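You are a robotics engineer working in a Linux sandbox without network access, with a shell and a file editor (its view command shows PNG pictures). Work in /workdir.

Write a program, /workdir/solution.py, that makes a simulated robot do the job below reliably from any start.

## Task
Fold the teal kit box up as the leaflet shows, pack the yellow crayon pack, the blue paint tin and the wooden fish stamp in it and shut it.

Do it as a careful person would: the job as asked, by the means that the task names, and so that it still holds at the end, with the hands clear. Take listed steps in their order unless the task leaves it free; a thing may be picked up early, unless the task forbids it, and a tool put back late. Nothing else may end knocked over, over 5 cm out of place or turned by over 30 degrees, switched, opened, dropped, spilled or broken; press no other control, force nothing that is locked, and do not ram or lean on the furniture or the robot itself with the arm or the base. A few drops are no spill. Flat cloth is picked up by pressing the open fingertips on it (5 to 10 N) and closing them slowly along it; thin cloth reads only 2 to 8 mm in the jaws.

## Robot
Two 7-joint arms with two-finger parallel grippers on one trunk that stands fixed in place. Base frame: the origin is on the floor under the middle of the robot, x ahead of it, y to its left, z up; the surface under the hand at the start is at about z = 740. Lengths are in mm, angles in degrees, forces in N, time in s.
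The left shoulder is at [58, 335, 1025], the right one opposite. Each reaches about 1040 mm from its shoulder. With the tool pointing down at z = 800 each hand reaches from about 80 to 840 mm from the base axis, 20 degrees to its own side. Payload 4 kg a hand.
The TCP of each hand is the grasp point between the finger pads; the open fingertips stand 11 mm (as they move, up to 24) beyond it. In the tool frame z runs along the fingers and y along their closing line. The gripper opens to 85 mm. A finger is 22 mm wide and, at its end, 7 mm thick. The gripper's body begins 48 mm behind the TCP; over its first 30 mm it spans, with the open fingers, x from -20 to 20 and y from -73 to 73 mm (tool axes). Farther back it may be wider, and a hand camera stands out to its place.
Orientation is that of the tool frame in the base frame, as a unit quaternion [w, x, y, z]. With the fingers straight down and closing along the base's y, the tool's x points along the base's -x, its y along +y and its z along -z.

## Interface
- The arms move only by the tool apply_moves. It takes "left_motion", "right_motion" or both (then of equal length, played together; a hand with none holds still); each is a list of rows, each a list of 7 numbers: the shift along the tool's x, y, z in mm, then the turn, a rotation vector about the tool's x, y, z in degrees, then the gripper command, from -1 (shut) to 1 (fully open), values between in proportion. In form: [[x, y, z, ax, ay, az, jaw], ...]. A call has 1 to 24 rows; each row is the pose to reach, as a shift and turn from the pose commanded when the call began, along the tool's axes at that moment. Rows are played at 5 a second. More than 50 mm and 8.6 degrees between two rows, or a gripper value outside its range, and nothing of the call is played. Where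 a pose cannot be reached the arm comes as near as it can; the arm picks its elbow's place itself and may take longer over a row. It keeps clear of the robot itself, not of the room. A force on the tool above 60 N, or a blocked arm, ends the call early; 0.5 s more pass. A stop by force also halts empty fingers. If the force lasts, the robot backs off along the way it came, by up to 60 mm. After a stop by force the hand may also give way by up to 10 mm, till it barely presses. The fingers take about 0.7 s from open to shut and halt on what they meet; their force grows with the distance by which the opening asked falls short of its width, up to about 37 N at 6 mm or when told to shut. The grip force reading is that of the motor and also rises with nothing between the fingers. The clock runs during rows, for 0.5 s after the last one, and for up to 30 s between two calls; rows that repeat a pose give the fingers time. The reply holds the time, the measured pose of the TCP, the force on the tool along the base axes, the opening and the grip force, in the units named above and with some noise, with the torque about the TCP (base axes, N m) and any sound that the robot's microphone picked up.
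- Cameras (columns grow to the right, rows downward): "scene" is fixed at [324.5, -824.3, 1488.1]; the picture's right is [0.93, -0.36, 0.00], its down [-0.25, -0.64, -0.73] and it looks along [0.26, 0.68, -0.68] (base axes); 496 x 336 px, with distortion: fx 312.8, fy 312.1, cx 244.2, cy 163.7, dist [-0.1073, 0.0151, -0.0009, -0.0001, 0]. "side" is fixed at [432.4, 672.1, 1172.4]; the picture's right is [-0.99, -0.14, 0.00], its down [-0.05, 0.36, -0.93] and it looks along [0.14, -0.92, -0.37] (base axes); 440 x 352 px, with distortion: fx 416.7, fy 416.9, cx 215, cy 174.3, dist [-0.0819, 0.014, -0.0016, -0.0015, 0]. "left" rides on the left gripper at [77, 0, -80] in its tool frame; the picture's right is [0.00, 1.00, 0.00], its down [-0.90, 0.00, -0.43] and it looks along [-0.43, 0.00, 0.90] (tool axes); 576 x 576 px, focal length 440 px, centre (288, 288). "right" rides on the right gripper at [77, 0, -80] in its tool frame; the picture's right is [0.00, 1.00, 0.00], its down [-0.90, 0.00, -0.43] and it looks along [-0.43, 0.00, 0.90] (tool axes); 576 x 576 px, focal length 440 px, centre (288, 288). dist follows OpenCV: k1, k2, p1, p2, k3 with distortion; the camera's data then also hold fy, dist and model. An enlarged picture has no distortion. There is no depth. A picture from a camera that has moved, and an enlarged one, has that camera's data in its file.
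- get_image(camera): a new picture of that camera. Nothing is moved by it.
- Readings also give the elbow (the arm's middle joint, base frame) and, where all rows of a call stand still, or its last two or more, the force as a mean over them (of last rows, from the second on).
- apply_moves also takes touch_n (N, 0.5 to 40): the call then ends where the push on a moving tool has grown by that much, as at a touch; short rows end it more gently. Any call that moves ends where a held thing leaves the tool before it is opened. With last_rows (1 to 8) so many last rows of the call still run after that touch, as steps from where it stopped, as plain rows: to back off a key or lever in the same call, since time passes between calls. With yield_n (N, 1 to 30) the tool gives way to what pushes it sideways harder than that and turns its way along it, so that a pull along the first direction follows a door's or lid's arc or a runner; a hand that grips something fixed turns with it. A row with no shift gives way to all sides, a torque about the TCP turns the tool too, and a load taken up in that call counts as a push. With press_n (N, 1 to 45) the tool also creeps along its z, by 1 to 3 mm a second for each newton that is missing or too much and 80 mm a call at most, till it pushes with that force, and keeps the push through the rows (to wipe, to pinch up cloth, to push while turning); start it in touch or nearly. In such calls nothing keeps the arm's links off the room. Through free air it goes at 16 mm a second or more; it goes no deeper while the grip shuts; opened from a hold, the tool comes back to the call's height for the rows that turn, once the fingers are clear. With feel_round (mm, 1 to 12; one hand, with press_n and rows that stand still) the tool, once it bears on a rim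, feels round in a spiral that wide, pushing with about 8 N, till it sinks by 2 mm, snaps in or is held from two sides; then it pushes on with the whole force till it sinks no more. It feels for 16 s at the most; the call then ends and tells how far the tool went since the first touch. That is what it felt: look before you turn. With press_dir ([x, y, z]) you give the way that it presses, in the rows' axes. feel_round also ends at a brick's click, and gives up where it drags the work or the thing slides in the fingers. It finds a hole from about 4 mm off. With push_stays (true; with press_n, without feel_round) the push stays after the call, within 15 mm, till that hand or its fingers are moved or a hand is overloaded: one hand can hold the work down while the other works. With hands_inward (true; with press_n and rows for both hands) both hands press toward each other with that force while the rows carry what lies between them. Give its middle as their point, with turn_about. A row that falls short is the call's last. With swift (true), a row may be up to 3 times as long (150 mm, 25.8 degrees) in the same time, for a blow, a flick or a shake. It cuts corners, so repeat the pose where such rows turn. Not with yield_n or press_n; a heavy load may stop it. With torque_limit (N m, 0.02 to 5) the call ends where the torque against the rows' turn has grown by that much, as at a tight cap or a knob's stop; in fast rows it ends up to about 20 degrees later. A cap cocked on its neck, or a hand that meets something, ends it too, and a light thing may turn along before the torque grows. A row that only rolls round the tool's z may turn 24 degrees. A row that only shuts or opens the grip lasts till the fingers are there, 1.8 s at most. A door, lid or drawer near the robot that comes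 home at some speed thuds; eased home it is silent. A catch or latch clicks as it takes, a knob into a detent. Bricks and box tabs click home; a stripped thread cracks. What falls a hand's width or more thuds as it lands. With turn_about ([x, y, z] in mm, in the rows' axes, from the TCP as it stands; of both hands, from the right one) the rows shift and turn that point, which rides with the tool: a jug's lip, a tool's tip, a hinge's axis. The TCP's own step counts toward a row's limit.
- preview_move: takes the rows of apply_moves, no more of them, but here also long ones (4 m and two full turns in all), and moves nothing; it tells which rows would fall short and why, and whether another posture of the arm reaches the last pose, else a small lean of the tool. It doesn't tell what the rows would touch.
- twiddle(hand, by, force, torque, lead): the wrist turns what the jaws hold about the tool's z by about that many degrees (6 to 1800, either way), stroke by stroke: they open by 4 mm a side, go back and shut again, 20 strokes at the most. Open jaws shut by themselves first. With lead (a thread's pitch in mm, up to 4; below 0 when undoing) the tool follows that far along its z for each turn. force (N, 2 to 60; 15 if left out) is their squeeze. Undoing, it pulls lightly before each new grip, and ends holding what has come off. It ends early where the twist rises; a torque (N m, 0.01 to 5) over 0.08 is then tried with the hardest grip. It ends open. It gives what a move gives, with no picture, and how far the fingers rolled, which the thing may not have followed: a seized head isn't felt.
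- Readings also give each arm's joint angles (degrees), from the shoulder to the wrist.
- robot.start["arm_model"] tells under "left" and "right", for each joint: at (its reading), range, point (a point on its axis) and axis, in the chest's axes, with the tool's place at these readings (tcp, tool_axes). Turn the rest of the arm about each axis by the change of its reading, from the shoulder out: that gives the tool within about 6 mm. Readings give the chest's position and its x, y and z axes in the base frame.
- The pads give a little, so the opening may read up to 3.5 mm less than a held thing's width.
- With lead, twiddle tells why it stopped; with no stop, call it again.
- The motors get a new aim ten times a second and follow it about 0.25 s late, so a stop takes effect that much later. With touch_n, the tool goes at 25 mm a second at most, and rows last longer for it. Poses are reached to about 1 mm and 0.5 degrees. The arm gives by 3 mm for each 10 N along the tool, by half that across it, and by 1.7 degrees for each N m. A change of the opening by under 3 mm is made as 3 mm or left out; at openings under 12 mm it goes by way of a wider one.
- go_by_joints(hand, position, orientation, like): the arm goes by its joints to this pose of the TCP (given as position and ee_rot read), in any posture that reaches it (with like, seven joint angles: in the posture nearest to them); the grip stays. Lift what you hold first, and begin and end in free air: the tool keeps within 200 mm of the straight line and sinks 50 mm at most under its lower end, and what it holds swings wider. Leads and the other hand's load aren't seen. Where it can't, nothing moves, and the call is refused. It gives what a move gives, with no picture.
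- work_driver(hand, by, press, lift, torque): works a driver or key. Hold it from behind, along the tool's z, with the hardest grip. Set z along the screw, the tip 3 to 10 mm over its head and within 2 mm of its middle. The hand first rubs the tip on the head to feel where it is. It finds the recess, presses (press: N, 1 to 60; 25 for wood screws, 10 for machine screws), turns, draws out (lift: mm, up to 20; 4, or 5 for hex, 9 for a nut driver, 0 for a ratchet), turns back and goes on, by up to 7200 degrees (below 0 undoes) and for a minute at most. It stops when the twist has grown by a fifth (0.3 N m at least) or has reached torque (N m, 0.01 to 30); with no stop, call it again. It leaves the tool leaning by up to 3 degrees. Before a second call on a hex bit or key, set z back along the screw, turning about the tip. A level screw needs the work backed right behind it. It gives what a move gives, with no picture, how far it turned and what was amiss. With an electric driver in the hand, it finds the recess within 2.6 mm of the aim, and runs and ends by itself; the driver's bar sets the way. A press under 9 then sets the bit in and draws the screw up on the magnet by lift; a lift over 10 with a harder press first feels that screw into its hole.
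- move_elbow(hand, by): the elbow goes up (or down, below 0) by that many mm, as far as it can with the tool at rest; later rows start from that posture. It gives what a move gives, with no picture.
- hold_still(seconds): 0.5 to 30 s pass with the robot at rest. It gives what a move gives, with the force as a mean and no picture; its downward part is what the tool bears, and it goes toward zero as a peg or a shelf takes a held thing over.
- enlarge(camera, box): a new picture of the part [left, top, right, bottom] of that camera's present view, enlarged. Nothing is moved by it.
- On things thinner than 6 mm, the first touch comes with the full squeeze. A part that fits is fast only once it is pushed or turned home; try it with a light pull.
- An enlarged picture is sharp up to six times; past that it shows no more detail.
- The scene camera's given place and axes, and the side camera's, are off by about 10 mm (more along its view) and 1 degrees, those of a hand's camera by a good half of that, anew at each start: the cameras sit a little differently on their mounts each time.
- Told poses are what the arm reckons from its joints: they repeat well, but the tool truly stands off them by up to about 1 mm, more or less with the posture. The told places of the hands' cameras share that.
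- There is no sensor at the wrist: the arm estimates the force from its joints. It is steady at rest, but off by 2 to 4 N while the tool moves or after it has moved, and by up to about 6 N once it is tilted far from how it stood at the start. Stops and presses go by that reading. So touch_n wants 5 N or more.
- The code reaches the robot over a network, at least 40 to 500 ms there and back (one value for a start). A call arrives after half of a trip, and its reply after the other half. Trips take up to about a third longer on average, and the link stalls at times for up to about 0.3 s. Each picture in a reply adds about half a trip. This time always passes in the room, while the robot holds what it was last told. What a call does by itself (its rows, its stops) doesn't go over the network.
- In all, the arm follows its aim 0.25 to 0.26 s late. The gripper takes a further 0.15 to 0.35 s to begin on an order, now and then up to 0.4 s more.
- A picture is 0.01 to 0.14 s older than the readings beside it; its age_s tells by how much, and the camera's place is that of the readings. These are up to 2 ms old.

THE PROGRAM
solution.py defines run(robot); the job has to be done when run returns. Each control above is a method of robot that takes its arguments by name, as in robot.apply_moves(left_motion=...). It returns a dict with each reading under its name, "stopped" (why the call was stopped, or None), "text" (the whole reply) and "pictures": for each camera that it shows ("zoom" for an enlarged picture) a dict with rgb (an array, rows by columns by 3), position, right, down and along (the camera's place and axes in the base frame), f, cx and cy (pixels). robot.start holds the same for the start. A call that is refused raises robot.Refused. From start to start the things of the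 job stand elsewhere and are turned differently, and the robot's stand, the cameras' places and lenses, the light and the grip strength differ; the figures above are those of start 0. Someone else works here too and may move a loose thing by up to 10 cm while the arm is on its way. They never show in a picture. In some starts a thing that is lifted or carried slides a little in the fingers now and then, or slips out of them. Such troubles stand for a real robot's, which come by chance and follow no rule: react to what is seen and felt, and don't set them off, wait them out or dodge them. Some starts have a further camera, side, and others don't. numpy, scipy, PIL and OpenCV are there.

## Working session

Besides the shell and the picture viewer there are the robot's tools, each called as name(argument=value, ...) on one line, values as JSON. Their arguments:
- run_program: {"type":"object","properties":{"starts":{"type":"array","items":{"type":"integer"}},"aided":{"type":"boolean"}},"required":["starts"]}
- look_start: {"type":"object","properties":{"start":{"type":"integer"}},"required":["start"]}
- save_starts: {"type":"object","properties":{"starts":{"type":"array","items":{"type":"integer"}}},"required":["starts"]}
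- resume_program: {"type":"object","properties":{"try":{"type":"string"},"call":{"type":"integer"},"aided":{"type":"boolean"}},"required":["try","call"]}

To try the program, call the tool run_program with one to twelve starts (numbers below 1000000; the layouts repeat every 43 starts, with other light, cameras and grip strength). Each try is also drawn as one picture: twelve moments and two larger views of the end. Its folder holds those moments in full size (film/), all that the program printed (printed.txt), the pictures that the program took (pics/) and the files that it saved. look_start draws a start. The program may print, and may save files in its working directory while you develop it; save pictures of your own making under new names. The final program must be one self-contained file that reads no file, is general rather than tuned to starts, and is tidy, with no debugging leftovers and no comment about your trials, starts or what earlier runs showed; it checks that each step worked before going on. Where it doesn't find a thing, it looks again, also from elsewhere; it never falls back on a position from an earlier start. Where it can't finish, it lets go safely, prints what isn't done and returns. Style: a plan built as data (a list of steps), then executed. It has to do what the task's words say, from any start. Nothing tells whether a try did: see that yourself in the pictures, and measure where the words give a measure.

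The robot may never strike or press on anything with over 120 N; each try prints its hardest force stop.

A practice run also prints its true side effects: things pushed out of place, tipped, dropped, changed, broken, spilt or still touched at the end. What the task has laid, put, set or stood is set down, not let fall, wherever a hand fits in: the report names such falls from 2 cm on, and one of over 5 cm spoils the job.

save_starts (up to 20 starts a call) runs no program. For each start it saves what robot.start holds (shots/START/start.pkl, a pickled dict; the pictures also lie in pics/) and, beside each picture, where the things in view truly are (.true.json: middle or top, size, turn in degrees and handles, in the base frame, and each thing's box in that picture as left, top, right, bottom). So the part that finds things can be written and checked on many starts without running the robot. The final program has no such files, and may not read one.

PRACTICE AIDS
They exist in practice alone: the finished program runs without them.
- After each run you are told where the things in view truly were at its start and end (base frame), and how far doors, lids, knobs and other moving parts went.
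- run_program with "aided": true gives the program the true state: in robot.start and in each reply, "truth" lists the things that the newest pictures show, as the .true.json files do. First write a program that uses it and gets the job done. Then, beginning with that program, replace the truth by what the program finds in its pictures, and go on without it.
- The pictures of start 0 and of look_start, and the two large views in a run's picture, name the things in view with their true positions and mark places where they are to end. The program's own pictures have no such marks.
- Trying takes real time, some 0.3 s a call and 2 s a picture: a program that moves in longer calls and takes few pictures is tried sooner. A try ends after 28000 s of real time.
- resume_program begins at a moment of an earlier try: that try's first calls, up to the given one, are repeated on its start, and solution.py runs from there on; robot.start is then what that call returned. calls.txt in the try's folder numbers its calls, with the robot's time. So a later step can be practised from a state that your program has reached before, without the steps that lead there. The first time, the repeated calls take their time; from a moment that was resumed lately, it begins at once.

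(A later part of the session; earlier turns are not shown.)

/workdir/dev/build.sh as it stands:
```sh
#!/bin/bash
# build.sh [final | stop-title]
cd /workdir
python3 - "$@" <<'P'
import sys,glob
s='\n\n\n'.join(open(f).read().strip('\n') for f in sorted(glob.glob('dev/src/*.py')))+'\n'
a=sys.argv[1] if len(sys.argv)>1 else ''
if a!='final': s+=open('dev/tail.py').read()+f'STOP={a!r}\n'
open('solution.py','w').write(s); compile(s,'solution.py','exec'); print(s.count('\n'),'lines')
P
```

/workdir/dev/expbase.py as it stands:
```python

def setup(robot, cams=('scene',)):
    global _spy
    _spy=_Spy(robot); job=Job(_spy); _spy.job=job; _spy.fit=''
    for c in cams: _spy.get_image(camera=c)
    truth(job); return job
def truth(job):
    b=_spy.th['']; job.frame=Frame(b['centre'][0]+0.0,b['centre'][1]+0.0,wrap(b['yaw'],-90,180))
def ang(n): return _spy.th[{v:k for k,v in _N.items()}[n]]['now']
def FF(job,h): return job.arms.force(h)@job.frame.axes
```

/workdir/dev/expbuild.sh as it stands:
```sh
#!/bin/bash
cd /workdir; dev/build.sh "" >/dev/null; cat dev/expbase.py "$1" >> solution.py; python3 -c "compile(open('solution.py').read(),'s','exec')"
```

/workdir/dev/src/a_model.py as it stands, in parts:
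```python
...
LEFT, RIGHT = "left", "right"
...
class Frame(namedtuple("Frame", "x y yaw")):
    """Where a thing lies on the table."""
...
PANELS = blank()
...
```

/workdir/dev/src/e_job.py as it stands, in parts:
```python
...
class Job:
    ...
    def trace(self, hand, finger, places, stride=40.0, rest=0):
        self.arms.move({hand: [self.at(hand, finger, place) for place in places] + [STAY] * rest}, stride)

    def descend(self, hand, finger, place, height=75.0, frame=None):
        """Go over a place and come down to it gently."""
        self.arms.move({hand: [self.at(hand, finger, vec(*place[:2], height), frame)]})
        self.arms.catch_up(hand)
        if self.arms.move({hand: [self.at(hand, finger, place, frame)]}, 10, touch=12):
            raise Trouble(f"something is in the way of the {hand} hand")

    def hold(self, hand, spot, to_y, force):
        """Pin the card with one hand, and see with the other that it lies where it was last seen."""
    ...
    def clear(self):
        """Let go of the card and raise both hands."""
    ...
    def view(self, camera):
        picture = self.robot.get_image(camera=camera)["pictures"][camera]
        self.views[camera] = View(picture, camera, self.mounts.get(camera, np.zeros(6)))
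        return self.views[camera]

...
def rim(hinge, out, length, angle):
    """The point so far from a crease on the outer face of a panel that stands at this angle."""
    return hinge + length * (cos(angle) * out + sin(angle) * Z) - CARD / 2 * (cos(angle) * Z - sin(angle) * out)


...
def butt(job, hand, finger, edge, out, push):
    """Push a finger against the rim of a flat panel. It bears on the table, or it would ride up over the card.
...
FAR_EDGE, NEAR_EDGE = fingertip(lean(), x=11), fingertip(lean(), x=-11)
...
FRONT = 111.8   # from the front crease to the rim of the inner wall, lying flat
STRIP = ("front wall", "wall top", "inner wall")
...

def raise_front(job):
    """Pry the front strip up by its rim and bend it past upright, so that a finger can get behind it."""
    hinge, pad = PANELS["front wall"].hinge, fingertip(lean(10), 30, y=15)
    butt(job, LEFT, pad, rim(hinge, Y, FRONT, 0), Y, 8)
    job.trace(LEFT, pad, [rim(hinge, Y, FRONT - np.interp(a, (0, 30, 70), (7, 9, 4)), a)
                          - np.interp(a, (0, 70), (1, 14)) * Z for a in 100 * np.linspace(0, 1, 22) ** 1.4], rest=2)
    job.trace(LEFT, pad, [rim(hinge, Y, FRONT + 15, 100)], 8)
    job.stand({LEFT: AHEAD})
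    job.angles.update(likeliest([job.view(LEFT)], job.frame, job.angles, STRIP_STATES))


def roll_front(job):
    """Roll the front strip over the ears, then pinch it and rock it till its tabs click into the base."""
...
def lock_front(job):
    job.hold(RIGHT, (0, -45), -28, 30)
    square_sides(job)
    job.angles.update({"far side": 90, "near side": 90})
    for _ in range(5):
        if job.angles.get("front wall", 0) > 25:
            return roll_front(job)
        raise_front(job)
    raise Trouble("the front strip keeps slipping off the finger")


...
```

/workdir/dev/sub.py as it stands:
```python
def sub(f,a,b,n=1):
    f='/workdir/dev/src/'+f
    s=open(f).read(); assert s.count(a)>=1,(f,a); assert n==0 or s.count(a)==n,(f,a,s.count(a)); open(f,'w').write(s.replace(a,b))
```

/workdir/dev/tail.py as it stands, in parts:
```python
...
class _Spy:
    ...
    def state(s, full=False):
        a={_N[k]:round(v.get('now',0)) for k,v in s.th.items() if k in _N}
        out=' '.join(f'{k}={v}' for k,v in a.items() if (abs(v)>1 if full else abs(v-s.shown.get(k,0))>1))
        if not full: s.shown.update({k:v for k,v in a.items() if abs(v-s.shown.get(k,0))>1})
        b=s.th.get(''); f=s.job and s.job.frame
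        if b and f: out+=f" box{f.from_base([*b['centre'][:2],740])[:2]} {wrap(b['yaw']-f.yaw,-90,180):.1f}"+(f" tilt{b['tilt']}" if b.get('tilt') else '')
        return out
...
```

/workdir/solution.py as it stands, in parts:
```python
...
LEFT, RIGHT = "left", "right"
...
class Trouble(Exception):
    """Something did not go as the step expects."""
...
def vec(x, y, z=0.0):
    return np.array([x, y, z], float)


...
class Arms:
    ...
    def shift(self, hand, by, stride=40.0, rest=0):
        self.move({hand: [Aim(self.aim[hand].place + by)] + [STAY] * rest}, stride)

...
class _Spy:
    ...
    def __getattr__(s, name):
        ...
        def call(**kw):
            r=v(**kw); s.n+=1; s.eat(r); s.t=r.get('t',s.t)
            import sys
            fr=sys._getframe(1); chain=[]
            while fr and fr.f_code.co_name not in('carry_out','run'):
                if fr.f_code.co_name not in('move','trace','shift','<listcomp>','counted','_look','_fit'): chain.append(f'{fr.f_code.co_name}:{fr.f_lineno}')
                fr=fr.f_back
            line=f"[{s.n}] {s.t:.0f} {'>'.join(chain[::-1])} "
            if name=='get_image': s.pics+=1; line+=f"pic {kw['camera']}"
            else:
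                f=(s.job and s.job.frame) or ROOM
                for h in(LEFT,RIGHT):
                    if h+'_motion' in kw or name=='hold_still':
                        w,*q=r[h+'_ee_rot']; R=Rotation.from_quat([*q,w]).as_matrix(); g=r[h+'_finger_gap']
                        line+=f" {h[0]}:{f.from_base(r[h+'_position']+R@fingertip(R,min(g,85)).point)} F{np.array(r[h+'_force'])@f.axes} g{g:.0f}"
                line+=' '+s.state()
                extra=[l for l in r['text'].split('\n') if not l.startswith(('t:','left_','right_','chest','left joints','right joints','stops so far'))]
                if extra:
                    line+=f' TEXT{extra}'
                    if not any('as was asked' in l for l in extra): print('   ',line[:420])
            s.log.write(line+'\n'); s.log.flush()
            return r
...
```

```bash
cd /workdir; sed -n '/== roll the front wall in and lock its tabs #1/,/roll_front:8[67]/p' runs/053_start7/moves.txt | grep -v 'pic \|look:\|descend\|square_sides\|stand:' | cut -c1-170 | sed 's/lock_front:[0-9]*>//'; echo; sed -n '/== roll the front wall in and lock its tabs #1/,/roll_front:8[67]/p' runs/053_start10/moves.txt | grep -v 'pic \|look:\|descend\|square_sides\|stand:' | cut -c1-170| sed 's/lock_front:[0-9]*>//'
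```

```text
== roll the front wall in and lock its tabs #1
[180] 388 hold:566  r:[  1.  -44.9   3.5] F[-5.3 -0.7 27.8] g0  box[-0.3 -0.6] -0.1
[181] 390 hold:568>bear:496  r:[  1.1 -44.9   3.5] F[-1.5  0.1 32.5] g0  box[-0.3 -0.6] -0.1
   fit 1 share 0.74 [ 559.3 -153.6   -2. ] err[0.3 0.4] 0.0 nS=83 nFE=90 nBE=90 fS=79 fFE=90 fBE=90
[191] 413 raise_front:842>butt:711  l:[  1.5 200.2   3.7] F[-2.5  1.8 10. ] g30  box[-0.3  0.4] -0.1
[192] 415 raise_front:842>butt:714  l:[  3.2 191.4   3.5] F[-0.2  9.3  7.8] g31  box[-0.3  0.4] -0.1
[193] 420 raise_front:843  l:[ 0.4 65.  96.7] F[ 0.2 -0.7 -0.1] g30  box[-0.3  0.4] -0.1
[194] 422 raise_front:845  l:[ -0.3  61.5 130.1] F[-0.8 -0.1 -2.3] g30  box[-0.3  0.4] -0.1
[199] 431 raise_front:842>butt:711  l:[ -0.1 200.2   3.3] F[-2.5  1.8  7.5] g30  box[-0.3  0.4] -0.1
[200] 432 raise_front:842>butt:714  l:[  1.9 191.9   3.4] F[-0.5  7.6  7.3] g31  box[-0.3  0.4] -0.1
[201] 438 raise_front:843  l:[-0.1 64.6 97.2] F[-1.5  0.6 -1.9] g30  box[-0.3 -0.6] -0.1
[202] 440 raise_front:845  l:[  0.5  61.3 129.5] F[-0.1 -0.1 -0.2] g30  box[-0.3 -0.6] -0.1
[207] 448 raise_front:842>butt:711  l:[  0.5 200.2   3.5] F[-2.8  0.7 10.1] g30  box[-0.3 -0.6] -0.1
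[208] 450 raise_front:842>butt:714  l:[  1.9 191.5   3.2] F[-0.3  8.6  9.6] g31  box[-0.3 -0.6] -0.1
[209] 456 raise_front:843  l:[-0.7 64.8 97. ] F[ 0.5 -0.7 -0.7] g30  box[-0.3 -0.6] -0.1
[210] 458 raise_front:845  l:[ -0.7  62.  129.5] F[ 0.7  0.7 -2. ] g30  box[-0.3 -0.6] -0.1
[215] 467 raise_front:842>butt:711  l:[ -0.1 200.5   3.5] F[-0.1  0.1  7.7] g30  box[-0.3 -0.6] -0.1
[216] 469 raise_front:842>butt:714  l:[  1.  191.4   3.3] F[-0.8  6.6  8.8] g31  box[-0.3 -0.6] -0.1
[217] 474 raise_front:843  l:[-0.3 65.3 96.6] F[ 0.6  1.1 -0.1] g30  box[-0.3 -0.6] -0.1
[218] 476 raise_front:845  l:[ -0.1  62.  129.6] F[ 1.7  1.2 -0.5] g30  box[-0.3 -0.6] -0.1
[223] 484 raise_front:842>butt:711  l:[ -0.7 200.    3.4] F[-1.7  1.8  8.7] g30  box[-0.3 -0.6] -0.1
[224] 486 raise_front:842>butt:714  l:[  1.2 191.2   3.3] F[-0.2  7.3  7.9] g31  box[-0.3 -0.6] -0.1
[225] 491 raise_front:843  l:[ 0.3 64.4 97.1] F[ 1.4 -0.3  0.1] g30 h2=-2 box[-0.3 -0.6] -0.1
[226] 493 raise_front:845  l:[  0.   61.  129.2] F[-0.9 -0.2 -1. ] g30  box[-0.3 -0.6] -0.1
   fit 2 share 0.78 [ 559.9 -153.6   -1.8] err[0.9 0.4] 0.2 nS=90 nFE=90 nBE=90 fS=90 fFE=90 fBE=90 h0=0 h1=0 h2=0
== roll the front wall in and lock its tabs #2
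[238] 515 hold:566  r:[ -0.5 -43.8   3.4] F[-6.9 -4.6 29.5] g0  box[-0.9 -0.4] -0.2
[239] 516 hold:568>bear:496  r:[ -0.5 -43.7   3.5] F[ 2.   1.8 26.9] g0  box[-0.9 -0.4] -0.2
[240] 518 hold:568>bear:496  r:[ -0.5 -43.7   3.3] F[-0.5 -0.2 32.9] g0  box[-0.9 -0.4] -0.2
   fit 1 share 0.90 [ 560.3 -153.3   -1.6] err[1.2 0.7] 0.4 nS=90 nFE=90 nBE=90 fS=90 fFE=90 fBE=90 h0=0 h1=0 h2=0
[250] 540 raise_front:842>butt:711  l:[  0.9 199.5   3.4] F[-0.6 -1.   7. ] g30  box[-0.9 -0.4] -0.2
[251] 542 raise_front:842>butt:714  l:[  2.5 191.6   3.3] F[-1.2  6.7  7.7] g31  box[-0.9 -0.4] -0.2
[252] 548 raise_front:843  l:[ 1.2 64.4 96.7] F[-0.4  1.2  1.8] g30 h1=2 box[-0.9 -0.4] -0.2
[253] 550 raise_front:845  l:[  1.3  60.9 129.6] F[ 0.2  0.6 -1.1] g30  box[-0.9 -0.4] -0.2
[258] 559 raise_front:842>butt:711  l:[ -0.2 199.1   3.5] F[0.2 1.7 7.3] g30  box[-0.9 -0.4] -0.2
[259] 562 raise_front:842>butt:714  l:[  1.2 191.6   3.3] F[-0.5  9.7  9.2] g31  box[-0.9 -0.4] -0.2
[260] 567 raise_front:843  l:[-0.4 64.7 96.3] F[ 0.8  1.4 -1.6] g30  box[-0.9 -0.4] -0.2
[261] 569 raise_front:845  l:[ -1.4  60.7 129.4] F[ 0.3  0.6 -1.7] g30  box[-0.9 -0.4] -0.2
[266] 578 raise_front:842>butt:711  l:[ -0.8 199.8   3.1] F[-2.4  1.  10.1] g30  box[-0.9 -0.4] -0.2
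[267] 581 raise_front:842>butt:714  l:[  1.6 191.1   3.5] F[-0.6  7.6 10. ] g31  box[-0.9 -0.4] -0.2
[268] 586 raise_front:843  l:[ 0.4 65.1 97.5] F[1.8 1.  1.8] g30 h0=72 h1=45 h2=12 box[-0.9 -0.4] -0.2
[269] 588 raise_front:845  l:[  0.1  62.  127.9] F[ 0.4  0.2 -3.3] g30 h0=35 h1=20 h2=1 box[ 0.1 -0.4] -0.2
[272] 595 roll_front:864  l:[  0.1 126.7  91.7] F[1.7 1.3 2.2] g42 h0=75 h1=29 h2=4 box[ 0.1 -0.4] -0.2

== roll the front wall in and lock its tabs #1
[140] 307 hold:566  r:[  0.9 -45.8   3.3] F[-11.   -2.6  30. ] g0  box[0.3 1. ] 0.1
[141] 308 hold:568>bear:496  r:[  1.  -45.8   3.3] F[-1.7  1.9 27.1] g0  box[0.3 1. ] 0.1
[142] 309 hold:568>bear:496  r:[  1.  -45.8   3.3] F[-3.9  0.1 31.2] g0  box[0.3 1. ] 0.1
   fit 1 share 0.68 [ 558.7 -146.8   -1. ] err[-0.3 -0.8] -0.0 nS=83 nFE=90 nBE=90 fS=79 fFE=90 fBE=90
[152] 332 raise_front:842>butt:711  l:[  0.3 199.    3.3] F[-1.6 -0.1  9.4] g30  box[0.3 1. ] 0.1
[153] 334 raise_front:842>butt:714  l:[  2.1 192.1   3.6] F[-0.9  9.6  9. ] g32  box[0.3 1. ] 0.1
[154] 339 raise_front:843  l:[ 0.9 64.  95.3] F[0.6 0.3 0.5] g30 h1=6 h2=-2 box[0.3 1. ] 0.1
[155] 341 raise_front:845  l:[  0.7  60.2 128.7] F[ 0.5 -0.5  0.7] g30  box[0.3 1. ] 0.1
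[160] 349 raise_front:842>butt:711  l:[ -0.8 199.9   3.7] F[-4.1  4.2 10.5] g31  box[0.3 1. ] 0.1
[161] 351 raise_front:842>butt:714  l:[  1.5 191.3   3.6] F[-1.7  9.2  9. ] g32  box[0.3 1. ] 0.1
[162] 356 raise_front:843  l:[-0.7 64.7 96.6] F[1.2 2.9 2.8] g30 h0=90 h1=20 h2=7 box[0.3 1. ] 0.1
[163] 358 raise_front:845  l:[ -0.6  61.5 128.7] F[ 1.5 -0.4 -0.3] g30 h0=44 h1=10 h2=1 box[0.3 1. ] 0.1
[166] 365 roll_front:864  l:[  0.2 125.6  92.8] F[1.6 0.1 0.4] g42 h0=84 h1=14 h2=4 box[0.3 1. ] 0.1
```

```bash
cd /workdir/dev; grep -E '^\[(18[6-9]|19[5-7])\]' ../runs/053_start7/moves.txt | cut -c1-120; python3 - <<'E'
from sub import sub
sub('e_job.py','''def raise_front(job):''','''def raise_front(job, depth):''')
sub('e_job.py','''    butt(job, LEFT, pad, rim(hinge, Y, FRONT, 0), Y, 8)
    job.trace(LEFT, pad, [rim(hinge, Y, FRONT - np.interp(a, (0, 30, 70), (7, 9, 4)), a)''','''    butt(job, LEFT, pad, rim(hinge, Y, FRONT, 0), Y, depth)
    job.trace(LEFT, pad, [rim(hinge, Y, FRONT - np.interp(a, (0, 30, 70), (depth - 1, depth + 1, 4)), a)''')
sub('e_job.py','''    for _ in range(5):
        if job.angles.get("front wall", 0) > 25:
            return roll_front(job)
        raise_front(job)
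''','''    for depth in (8, 8, 10, 12, 14):
        if job.angles.get("front wall", 0) > 25:
            return roll_front(job)
        raise_front(job, depth)
''')
E
cat > x1.py <<'E'
def run(robot):
    job=setup(robot,('scene','left')); a=job.arms
    job.frame=Frame(559.3,-153.6,-2.0); job.angles={'near side':90,'far side':90,**{k:90 for k in PANELS if k.endswith(' ear')}}
    depth=10.5 if robot.start['t']<415 else 13.5
    for k in range(3):
        raise_front(job,depth)
        print(depth,[job.angles[k] for k in STRIP],_spy.state(True))
        if ang('h0')>25: break
    for l in open('moves.txt'):
        if 'raise_front' in l and 'descend' not in l and 'stand' not in l and 'pic' not in l: print(l[:150].strip())
E
cd ..; dev/expbuild.sh dev/x1.py
```

```text
[186] 400 lock_front:885>square_sides:834>descend:554  l:[-123.2   50.4   75.1] F[ 0.5 -0.8 -0.4] g0  box[-0.3  0.4] -0.
[187] 402 lock_front:885>square_sides:834>descend:556  l:[-122.8   49.7   39.2] F[-2.  -1.9  0.2] g0  box[-0.3  0.4] -0.
[188] 405 lock_front:885>square_sides:835  l:[-118.6   49.5   98.9] F[-1.6 -0.6  0. ] g0 nS=90 box[-0.3  0.4] -0.1
[189] 408 lock_front:890>raise_front:842>butt:710>descend:554  l:[ -0.5 198.7  66.8] F[ 0.7  0.9 -0.6] g30  box[-0.3  0.
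[195] 424 lock_front:890>raise_front:846>stand:588>approach:484  l:[-25.7 191.2 209.4] F[-1.   0.5 -0.3] g85  box[-0.3  
[196] 424 lock_front:890>raise_front:847>view:591 pic left
[197] 426 lock_front:890>raise_front:842>butt:710>descend:554  l:[  0.5 199.1  67.5] F[ 0.9  1.1 -0.4] g30  box[-0.3  0.
```

resume_program(try="053_start7", call=188, aided=true)

```text
start 7: the program ran to its end; ended at 444 s after 18 calls; force stops 2, the hardest at 60 N; side effects: kitbox is still touched; picture: runs/054_start7/film.png
truly, at the start (base frame, mm): teal kit box middle [625.0, -147.0, 741.0], turned 177.0 degrees; yellow crayon pack middle [706.0, 159.0, 757.0], turned -91.0 degrees; teal kit box inside top [625.0, -148.0, 743.0], turned 177.0 degrees; blue paint tin middle [621.0, 161.0, 757.0], turned -91.0 degrees; wooden fish stamp middle [538.0, 163.0, 758.0], turned -91.0 degrees; teal kit box right side middle [507.0, -141.0, 741.0], turned to 0.0 degrees (shut 90.0, open 0.0); teal kit box right back ear middle [502.0, -263.0, 741.0], turned to 0.0 degrees (shut 90.0, open 0.0); goods board middle [621.0, 161.0, 744.0], turned -91.0 degrees; teal kit box back wall middle [619.0, -270.0, 741.0], turned to -0.0 degrees (shut 90.0, open 0.0); teal kit box right front ear middle [513.0, -19.0, 741.0], turned to -0.0 degrees (shut 90.0, open 0.0); teal kit box right lid wing middle [506.0, -386.0, 741.0], turned to 0.0 degrees (shut 90.0, open 0.0); teal kit box front wall middle [631.0, -24.0, 741.0], turned to -0.0 degrees (shut 90.0, open 0.0); teal kit box lid middle [614.0, -388.0, 741.0], turned to 0.0 degrees (shut 90.0, open 0.0); teal kit box wall top middle [633.0, 6.0, 741.0], turned to -0.0 degrees (shut 90.0, open 0.0); teal kit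 box left side middle [743.0, -152.0, 741.0], turned to 0.0 degrees (shut 90.0, open 0.0); teal kit box left back ear middle [737.0, -275.0, 741.0], turned to 0.0 degrees (shut 90.0, open 0.0)
truly, at the end (base frame, mm): teal kit box middle [559.0, -154.0, 741.0], turned 178.0 degrees; yellow crayon pack middle [706.0, 159.0, 757.0], turned -91.0 degrees; teal kit box inside top [559.0, -155.0, 743.0], turned 178.0 degrees; blue paint tin middle [621.0, 161.0, 757.0], turned -91.0 degrees; wooden fish stamp middle [538.0, 163.0, 758.0], turned -91.0 degrees; teal kit box back wall middle [555.0, -277.0, 741.0], turned to 0.2 degrees (shut 90.0, open 0.0); teal kit box right back ear middle [494.0, -244.0, 768.0], turned to 92.3 degrees (shut 90.0, open 0.0); teal kit box left back ear middle [620.0, -248.0, 770.0], turned to 91.2 degrees (shut 90.0, open 0.0); teal kit box right side middle [468.0, -151.0, 768.0], turned to 89.9 degrees (shut 90.0, open 0.0); teal kit box left side middle [652.0, -156.0, 768.0], turned to 86.5 degrees (shut 90.0, open 0.0); teal kit box right front ear middle [500.0, -61.0, 768.0], turned to 93.9 degrees (shut 90.0, open 0.0); teal kit box left front ear middle [626.0, -64.0, 770.0], turned to 92.9 degrees (shut 90.0, open 0.0); teal kit box inner wall middle [564.0, 4.0, 800.0], turned to 0.7 degrees (shut 90.0, open 0.0); teal kit box front wall middle [563.0, -36.0, 757.0], turned to 36.8 degrees (shut 90.0, open 0.0); teal kit box lid middle [552.0, -395.0, 742.0], turned to -0.2 degrees (shut 90.0, open 0.0); teal kit box wall top middle [563.0, -13.0, 776.0], turned to 17.7 degrees (shut 90.0, open 0.0)
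truly, parts that move: teal kit box right side turns from 90 (shut) to 0 (open) degrees: 0 at the start, 0 to 157.3 on the way, 89.9 at the end; teal kit box right back ear turns from 90 (shut) to 0 (open) degrees: 0 at the start, -66.1 to 160.7 on the way, 92.3 at the end; teal kit box back wall turns from 90 (shut) to 0 (open) degrees: -0 at the start, -0.1 to 0.2 on the way, 0.2 at the end; teal kit box right front ear turns from 90 (shut) to 0 (open) degrees: -0 at the start, -66.1 to 161.7 on the way, 93.9 at the end; teal kit box right lid wing turns from 90 (shut) to 0 (open) degrees: 0 at the start, 0 to 0 on the way, 0 at the end; teal kit box front wall turns from 90 (shut) to 0 (open) degrees: -0 at the start, -0 to 76.8 on the way, 36.8 at the end; teal kit box lid turns from 90 (shut) to 0 (open) degrees: 0 at the start, -0.2 to 0 on the way, -0.2 at the end; teal kit box wall top turns from 90 (shut) to 0 (open) degrees: -0 at the start, -0.1 to 39.5 on the way, 17.7 at the end
10.5 [0, 6, 0] nBE=92 fBE=91 nS=90 fS=86 nFE=94 fFE=93 h1=4 h2=-2 box[-0.3  0.6] 0.0
10.5 [33, 20, 0] nBE=92 fBE=91 nS=90 fS=86 nFE=94 fFE=93 h0=37 h1=18 box[-0.3 -0.4] 0.0
[5] 414 raise_front:842>butt:711  l:[  1.1 200.    3.6] F[-0.9  0.8  9.2] g30  box[-0.3  0.6] 0.0
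[6] 416 raise_front:842>butt:714  l:[  2.6 191.6   3.4] F[-1.2 11.5  9.1] g32  box[-0.3  0.6] 0.0
[7] 421 raise_front:843  l:[ 0.3 66.  96.3] F[0.3 0.9 0.3] g30 h1=4 h2=-2 box[-0.3  0.6] 0.0
[8] 424 raise_front:845  l:[  0.3  62.7 128.4] F[-2.1  0.3  0.2] g30  box[-0.3  0.6] 0.0
[13] 433 raise_front:842>butt:711  l:[  0.3 199.4   3.7] F[-1.9  0.3  8.2] g30  box[-0.3  0.6] 0.0
[14] 435 raise_front:842>butt:714  l:[  2.1 191.3   3.2] F[-2.6 10.4  9.2] g32  box[-0.3 -0.4] 0.0
[15] 441 raise_front:843  l:[ 0.1 64.4 98.1] F[-0.3  3.4  1.7] g30 h0=77 h1=40 h2=10 box[-0.3 -0.4] 0.0
[16] 442 raise_front:845  l:[  0.6  61.1 130. ] F[-1.6  0.2 -0.5] g30 h0=37 h1=18 h2=1 box[-0.3 -0.4] 0.0
```

resume_program(try="053_start7", call=195, aided=true)

```text
start 7: the program ran to its end; ended at 462 s after 18 calls; force stops 0; side effects: kitbox is still touched; picture: runs/055_start7/film.png
truly, at the start (base frame, mm): teal kit box middle [625.0, -147.0, 741.0], turned 177.0 degrees; yellow crayon pack middle [706.0, 159.0, 757.0], turned -91.0 degrees; teal kit box inside top [625.0, -148.0, 743.0], turned 177.0 degrees; blue paint tin middle [621.0, 161.0, 757.0], turned -91.0 degrees; wooden fish stamp middle [538.0, 163.0, 758.0], turned -91.0 degrees; teal kit box right side middle [507.0, -141.0, 741.0], turned to 0.0 degrees (shut 90.0, open 0.0); teal kit box right back ear middle [502.0, -263.0, 741.0], turned to 0.0 degrees (shut 90.0, open 0.0); goods board middle [621.0, 161.0, 744.0], turned -91.0 degrees; teal kit box back wall middle [619.0, -270.0, 741.0], turned to -0.0 degrees (shut 90.0, open 0.0); teal kit box right front ear middle [513.0, -19.0, 741.0], turned to -0.0 degrees (shut 90.0, open 0.0); teal kit box right lid wing middle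 [506.0, -386.0, 741.0], turned to 0.0 degrees (shut 90.0, open 0.0); teal kit box front wall middle [631.0, -24.0, 741.0], turned to -0.0 degrees (shut 90.0, open 0.0); teal kit box lid middle [614.0, -388.0, 741.0], turned to 0.0 degrees (shut 90.0, open 0.0); teal kit box wall top middle [633.0, 6.0, 741.0], turned to -0.0 degrees (shut 90.0, open 0.0); teal kit box left side middle [743.0, -152.0, 741.0], turned to 0.0 degrees (shut 90.0, open 0.0); teal kit box left back ear middle [737.0, -275.0, 741.0], turned to 0.0 degrees (shut 90.0, open 0.0)
truly, at the end (base frame, mm): teal kit box middle [559.0, -154.0, 741.0], turned 178.0 degrees; yellow crayon pack middle [706.0, 159.0, 757.0], turned -91.0 degrees; teal kit box inside top [559.0, -156.0, 743.0], turned 178.0 degrees; blue paint tin middle [621.0, 161.0, 757.0], turned -91.0 degrees; wooden fish stamp middle [538.0, 163.0, 758.0], turned -91.0 degrees; teal kit box back wall middle [555.0, -277.0, 742.0], turned to 0.2 degrees (shut 90.0, open 0.0); teal kit box right back ear middle [494.0, -244.0, 768.0], turned to 92.3 degrees (shut 90.0, open 0.0); teal kit box left back ear middle [620.0, -248.0, 770.0], turned to 91.2 degrees (shut 90.0, open 0.0); teal kit box left side middle [652.0, -157.0, 768.0], turned to 86.4 degrees (shut 90.0, open 0.0); teal kit box right side middle [468.0, -151.0, 768.0], turned to 89.8 degrees (shut 90.0, open 0.0); teal kit box right front ear middle [500.0, -61.0, 768.0], turned to 93.9 degrees (shut 90.0, open 0.0); teal kit box left front ear middle [626.0, -64.0, 770.0], turned to 92.9 degrees (shut 90.0, open 0.0); teal kit box inner wall middle [564.0, 0.0, 805.0], turned to 1.8 degrees (shut 90.0, open 0.0); teal kit box front wall middle [563.0, -38.0,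 759.0], turned to 42.3 degrees (shut 90.0, open 0.0); teal kit box lid middle [552.0, -395.0, 742.0], turned to -0.2 degrees (shut 90.0, open 0.0); teal kit box wall top middle [563.0, -16.0, 780.0], turned to 12.3 degrees (shut 90.0, open 0.0)
truly, parts that move: teal kit box right side turns from 90 (shut) to 0 (open) degrees: 0 at the start, 0 to 89.9 on the way, 89.8 at the end; teal kit box right back ear turns from 90 (shut) to 0 (open) degrees: 0 at the start, 0 to 92.3 on the way, 92.3 at the end; teal kit box back wall turns from 90 (shut) to 0 (open) degrees: -0 at the start, -0 to 0.2 on the way, 0.2 at the end; teal kit box right front ear turns from 90 (shut) to 0 (open) degrees: -0 at the start, -0 to 94 on the way, 93.9 at the end; teal kit box right lid wing turns from 90 (shut) to 0 (open) degrees: 0 at the start, 0 to 0 on the way, 0 at the end; teal kit box front wall turns from 90 (shut) to 0 (open) degrees: -0 at the start, -0 to 86.3 on the way, 42.3 at the end; teal kit box lid turns from 90 (shut) to 0 (open) degrees: 0 at the start, -0.2 to 0 on the way, -0.2 at the end; teal kit box wall top turns from 90 (shut) to 0 (open) degrees: -0 at the start, -0.2 to 23.8 on the way, 12.3 at the end
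13.5 [0, 6, 0] nBE=92 fBE=91 nS=90 fS=86 nFE=94 fFE=93 h1=9 box[-0.3 -0.4] 0.0
13.5 [45, 15, 0] nBE=92 fBE=91 nS=90 fS=86 nFE=94 fFE=93 h0=42 h1=12 h2=2 box[-0.3 -0.4] 0.0
[5] 431 raise_front:842>butt:711  l:[  0.4 199.    3.5] F[-2.3  1.   8.8] g30  box[-0.3  0.6] 0.0
[6] 434 raise_front:842>butt:714  l:[  2.3 191.1   3.2] F[-3.2 13.3 11.3] g32  box[-0.3 -0.4] 0.0
[7] 439 raise_front:843  l:[ 0.1 64.6 96.9] F[1.7 0.7 0.4] g30 h1=9 box[-0.3 -0.4] 0.0
[8] 441 raise_front:845  l:[  0.7  61.  128.9] F[ 0.2  1.8 -1. ] g30  box[-0.3 -0.4] 0.0
[13] 450 raise_front:842>butt:711  l:[ -0.2 198.9   3.6] F[-1.7  0.8  9. ] g30 h1=7 box[-0.3 -0.4] 0.0
[14] 452 raise_front:842>butt:714  l:[  2.4 189.5   3.3] F[-1.  12.4  9.6] g32  box[-0.3 -0.4] 0.0
[15] 458 raise_front:843  l:[-0.7 64.9 97.2] F[1.1 3.2 0.5] g30 h0=86 h1=24 h2=8 box[-0.3 -0.4] 0.0
[16] 459 raise_front:845  l:[  0.   60.6 130.1] F[-0.4  1.3 -0.4] g30 h0=42 h1=12 h2=2 box[-0.3 -0.4] 0.0
```

```bash
cd /workdir/dev; python3 - <<'E'
from sub import sub
sub('e_job.py','''def raise_front(job, depth):''','''def raise_front(job):''')
sub('e_job.py','''    butt(job, LEFT, pad, rim(hinge, Y, FRONT, 0), Y, depth)
    job.trace(LEFT, pad, [rim(hinge, Y, FRONT - np.interp(a, (0, 30, 70), (depth - 1, depth + 1, 4)), a)''','''    butt(job, LEFT, pad, rim(hinge, Y, FRONT, 0), Y, 13)
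    job.trace(LEFT, pad, [rim(hinge, Y, FRONT - np.interp(a, (0, 30, 70), (12, 14, 4)), a)''')
sub('e_job.py','''    for depth in (8, 8, 10, 12, 14):
        if job.angles.get("front wall", 0) > 25:
            return roll_front(job)
        raise_front(job, depth)
    raise Trouble("the front strip keeps slipping off the finger")
''','''    for _ in range(5):
        if job.angles.get("front wall", 0) < 25:
            raise_front(job)
    if job.angles["front wall"] < 25:
        raise Trouble("the front strip keeps slipping off the finger")
    roll_front(job)
''')
E
cat > x1.py <<'E'
def run(robot):
    job=setup(robot,('scene','right')); a=job.arms
    job.angles={'near side':90,'near front ear':-35,'near back ear':-35}
    p=PANELS['far side']; res={}
    for k in range(21):
        stride,force=((4,37),(1.5,37),(4,30))[k%3]
        job.clear(); job.view('scene'); truth(job)
        try:
            job.hold(LEFT,(-15,24),33,force); f0=FF(job,LEFT)[2]
            start=vec(151,0,-3.5)
            job.descend(RIGHT,FAR_EDGE,start+10*Z,65); job.trace(RIGHT,FAR_EDGE,[start],4,rest=1)
            job.trace(RIGHT,FAR_EDGE,[start-6*X,start-21*X],stride,rest=1)
            r=f'{f0:.0f}/{FF(job,RIGHT)[0]:.0f}'
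            job.trace(RIGHT,FAR_EDGE,[start+4*Z],6)
            a.shift(LEFT,vec(14,0,0),3); a.shift(LEFT,vec(-10,0,0),3)
        except Trouble as e: r='STOP' if 'limit' in str(e) else str(e)[:20]
        res.setdefault((stride,force),[]).append(r)
    print(res,job.frame)
E
cd ..; dev/expbuild.sh dev/x1.py; sed -i "s/if not any('as was asked' in l for l in extra): print/if False: print/" solution.py
```

```text
(no output)
```

resume_program(try="050_start33", call=52, aided=true)

```text
start 33: the program ran to its end; ended at 846 s after 367 calls; force stops 8, the hardest at 60 N; side effects: kitbox is still touched; picture: runs/056_start33/film.png
truly, at the start (base frame, mm): teal kit box middle [521.0, -269.0, 741.0], turned 161.0 degrees; yellow crayon pack middle [617.0, 63.0, 757.0], turned -91.0 degrees; teal kit box inside top [520.0, -270.0, 743.0], turned 161.0 degrees; blue paint tin middle [532.0, 64.0, 757.0], turned -91.0 degrees; wooden fish stamp middle [449.0, 65.0, 758.0], turned -91.0 degrees; teal kit box right side middle [409.0, -230.0, 741.0], turned to 0.0 degrees (shut 90.0, open 0.0); teal kit box back wall middle [480.0, -385.0, 741.0], turned to -0.0 degrees (shut 90.0, open 0.0); teal kit box right back ear middle [369.0, -346.0, 741.0], turned to 0.0 degrees (shut 90.0, open 0.0); goods board middle [532.0, 64.0, 744.0], turned -91.0 degrees; teal kit box left side middle [632.0, -308.0, 741.0], turned to -0.0 degrees (shut 90.0, open 0.0); teal kit box left back ear middle [592.0, -423.0, 741.0], turned to 0.0 degrees (shut 90.0, open 0.0); teal kit box front wall middle [561.0, -152.0, 741.0], turned to -0.0 degrees (shut 90.0, open 0.0); teal kit box right front ear middle [450.0, -114.0, 741.0], turned to -0.0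 degrees (shut 90.0, open 0.0); teal kit box lid middle [441.0, -497.0, 741.0], turned to -0.0 degrees (shut 90.0, open 0.0); teal kit box right lid wing middle [338.0, -465.0, 741.0], turned to 0.0 degrees (shut 90.0, open 0.0); teal kit box wall top middle [571.0, -124.0, 741.0], turned to -0.0 degrees (shut 90.0, open 0.0)
truly, at the end (base frame, mm): teal kit box middle [486.0, -290.0, 741.0], turned 158.0 degrees; yellow crayon pack middle [617.0, 63.0, 757.0], turned -91.0 degrees; teal kit box inside top [485.0, -292.0, 743.0], turned 158.0 degrees; blue paint tin middle [532.0, 64.0, 757.0], turned -91.0 degrees; wooden fish stamp middle [449.0, 65.0, 758.0], turned -91.0 degrees; teal kit box left side middle [596.0, -334.0, 742.0], turned to 0.1 degrees (shut 90.0, open 0.0); teal kit box front wall middle [531.0, -175.0, 742.0], turned to 0.3 degrees (shut 90.0, open 0.0); teal kit box right side middle [400.0, -256.0, 768.0], turned to 88.6 degrees (shut 90.0, open 0.0); teal kit box wall top middle [542.0, -148.0, 742.0], turned to -0.1 degrees (shut 90.0, open 0.0); teal kit box right front ear middle [427.0, -141.0, 768.0], turned to -36.3 degrees (shut 90.0, open 0.0); teal kit box left front ear middle [641.0, -219.0, 742.0], turned to 0.6 degrees (shut 90.0, open 0.0); teal kit box left back ear middle [551.0, -447.0, 742.0], turned to 0.4 degrees (shut 90.0, open 0.0); teal kit box inner wall middle [553.0, -120.0, 742.0], turned to -0.1 degrees (shut 90.0, open 0.0); teal kit box back wall middle [441.0, -405.0, 741.0], turned to 0.0 degrees (shut 90.0, open 0.0); teal kit box right back ear middle [341.0, -359.0, 768.0], turned to -36.3 degrees (shut 90.0, open 0.0); teal kit box left lid wing middle [496.0, -557.0, 742.0], turned to 0.1 degrees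 (shut 90.0, open 0.0)
truly, parts that move: teal kit box right side turns from 90 (shut) to 0 (open) degrees: 0 at the start, 0 to 158.4 on the way, 88.6 at the end; teal kit box back wall turns from 90 (shut) to 0 (open) degrees: -0 at the start, -0 to 0.1 on the way, 0 at the end; teal kit box right back ear turns from 90 (shut) to 0 (open) degrees: 0 at the start, -69.9 to 0.6 on the way, -36.3 at the end; teal kit box left side turns from 90 (shut) to 0 (open) degrees: -0 at the start, -0 to 0.8 on the way, 0.1 at the end; teal kit box left back ear turns from 90 (shut) to 0 (open) degrees: 0 at the start, 0 to 0.5 on the way, 0.4 at the end; teal kit box front wall turns from 90 (shut) to 0 (open) degrees: -0 at the start, -0 to 0.9 on the way, 0.3 at the end; teal kit box right front ear turns from 90 (shut) to 0 (open) degrees: -0 at the start, -70 to 0.1 on the way, -36.3 at the end; teal kit box lid turns from 90 (shut) to 0 (open) degrees: -0 at the start, -0 to -0 on the way, 0 at the end
{(4, 37): ['STOP', 'STOP', '36/22', 'the box has moved', '35/20', 'STOP', 'STOP'], (1.5, 37): ['STOP', 'STOP', 'STOP', '33/21', 'STOP', '34/21', '35/20'], (4, 30): ['29/17', '27/17', '26/16', '30/17', '29/16', '27/15', '27/17']} Frame(x=486.0, y=-290.0, yaw=-20.0)
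```

```bash
cd /workdir/dev; ls; wc -l src/*; cat build.sh; cat src/a_model.py
```

```text
__pycache__
build.sh
e1.py
e2.py
expbase.py
expbuild.sh
g1.py
g2.py
geo.py
k1.py
k2.py
k3.py
k4.py
k5.py
kin.py
last.sh
lib.py
m.png
m2.png
mont.py
r002.png
r007.png
rect.py
rep.sh
src
st.py
sub.py
summ.py
t1.py
t2.py
t3.py
tail.py
top.py
v1.py
vis.py
x1.py
  138 src/a_model.py
  172 src/b_vision.py
   79 src/c_goods.py
  121 src/d_arms.py
  614 src/e_job.py
 1124 total
#!/bin/bash
# build.sh [final | stop-title]
cd /workdir
python3 - "$@" <<'P'
import sys,glob
s='\n\n\n'.join(open(f).read().strip('\n') for f in sorted(glob.glob('dev/src/*.py')))+'\n'
a=sys.argv[1] if len(sys.argv)>1 else ''
if a!='final': s+=open('dev/tail.py').read()+f'STOP={a!r}\n'
open('solution.py','w').write(s); compile(s,'solution.py','exec'); print(s.count('\n'),'lines')
P
"""Fold the teal kit box, pack the crayons, the paint tin and the fish stamp in it, and shut it.

Lengths are in mm, angles in degrees, forces in N. The box frame has its origin on the table under the
middle of the base panel; Y points to the front wall and X across the box, away from the robot.
The job is the list PLAN at the end: each step has an action and a check, and is tried again if it fails.
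"""
import math
from collections import namedtuple
from contextlib import suppress

import cv2
import numpy as np
from scipy.ndimage import map_coordinates
from scipy.optimize import least_squares, minimize
from scipy.spatial.transform import Rotation

X, Y, Z = np.eye(3)
LEFT, RIGHT = "left", "right"
TABLE = 740.0


class Trouble(Exception):
    """Something did not go as the step expects."""


class OutOfReach(Trouble):
    """A hand came only as near to its place as the arm can."""


# ---------------------------------------------------------------- geometry

def vec(x, y, z=0.0):
    return np.array([x, y, z], float)


def sin(angle):
    return math.sin(math.radians(angle))


def cos(angle):
    return math.cos(math.radians(angle))


def turn(axis, angle):
    return Rotation.from_rotvec(np.asarray(axis, float) * angle, degrees=True).as_matrix()


def rotation_vector(axes):
    return Rotation.from_matrix(axes).as_rotvec(degrees=True)


def wrap(angle, low, period):
    return (angle - low) % period + low


class Frame(namedtuple("Frame", "x y yaw")):
    """Where a thing lies on the table."""

    @property
    def axes(self):
        return turn(Z, self.yaw)

    def to_base(self, points):
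        return np.asarray(points, float) @ self.axes.T + (self.x, self.y, TABLE)

    def from_base(self, points):
        return (np.asarray(points, float) - (self.x, self.y, TABLE)) @ self.axes


# ---------------------------------------------------------------- the card blank

CARD = 3.0
WALL = 53.0
LID = 183.0
Panel = namedtuple("Panel", "parent hinge out outline")


def panel(parent, hinge, out, outline):
    """A panel of the flat blank: a point of its crease, the way it reaches from there, its corners."""
    return Panel(parent, vec(*hinge, CARD / 2), out, np.array([vec(x, y, CARD / 2) for x, y in outline]))


def mirrored(half):
    return half + [(-x, y) for x, y in reversed(half)]


def blank():
    panels = {
        "base": panel(None, (0, 0), X, mirrored([(91.5, -96.5), (91.5, 96.5)])),
        "front wall": panel("base", (0, 96.5), Y, mirrored([(93.5, 96.5), (93.5, 149.5)])),
        "wall top": panel("front wall", (0, 149.5), Y, mirrored([(89, 149.5), (89, 156.5)])),
        "inner wall": panel("wall top", (0, 156.5), Y, mirrored(
            [(89, 156.5), (86.5, 208.3), (68, 208.3), (66, 211), (36, 211), (34, 208.3)])),
        "back wall": panel("base", (0, -96.5), -Y, mirrored([(93.5, -96.5), (93.5, -149.5)])),
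        "lid": panel("back wall", (0, -149.5), -Y, mirrored([(87, -149.5), (87, -332.5)])),
        "flap": panel("lid", (0, -332.5), -Y, mirrored([(82, -332.5), (70.5, -377.5)])),
    }
    side = [(91.5, -93.2), (145, -93.2), (145, 93.2), (91.5, 93.2)]
    ear = [(94, 93.2), (143.2, 93.2), (143.2, 134), (133, 152.5), (94, 152.5)]
    wing = [(87, -156), (98, -158), (110, -166), (120, -177), (128, -191), (132.5, -205), (132.5, -308), (87, -325)]
    for where, sx in (("far", 1), ("near", -1)):
        panels[f"{where} side"] = panel("base", (91.5 * sx, 0), X * sx, [(x * sx, y) for x, y in side])
        panels[f"{where} wing"] = panel("lid", (87 * sx, -222), X * sx, [(x * sx, y) for x, y in wing])
        for end, sy in (("front", 1), ("back", -1)):
            panels[f"{where} {end} ear"] = panel(
                f"{where} side", (118 * sx, 93.2 * sy), Y * sy, [(x * sx, y * sy) for x, y in ear])
    return panels


PANELS = blank()


def folded(angles):
    """The turn and shift that take each flat panel to its place when the creases stand at these angles."""
    places = {"base": (np.eye(3), np.zeros(3))}
    for name, p in PANELS.items():
        if p.parent:
            axes, shift = places[p.parent]
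            bend = turn(np.cross(p.out, Z), angles.get(name, 0.0))
            places[name] = axes @ bend, axes @ (p.hinge - bend @ p.hinge) + shift
    return places


def border(outline, spacing=7.0):
    """Points along an outline, each with a neighbour 1 mm further along it."""
    points, ahead = [], []
    for a, b in zip(outline, np.roll(outline, -1, axis=0)):
        length = np.linalg.norm(b - a)
        count = int(length / spacing)
        for k in range(count):
            points.append(a + (b - a) * (k + 0.5) / count)
            ahead.append(points[-1] + (b - a) / length)
    return np.array(points), np.array(ahead)


BORDERS = {name: border(p.outline) for name, p in PANELS.items()}
```

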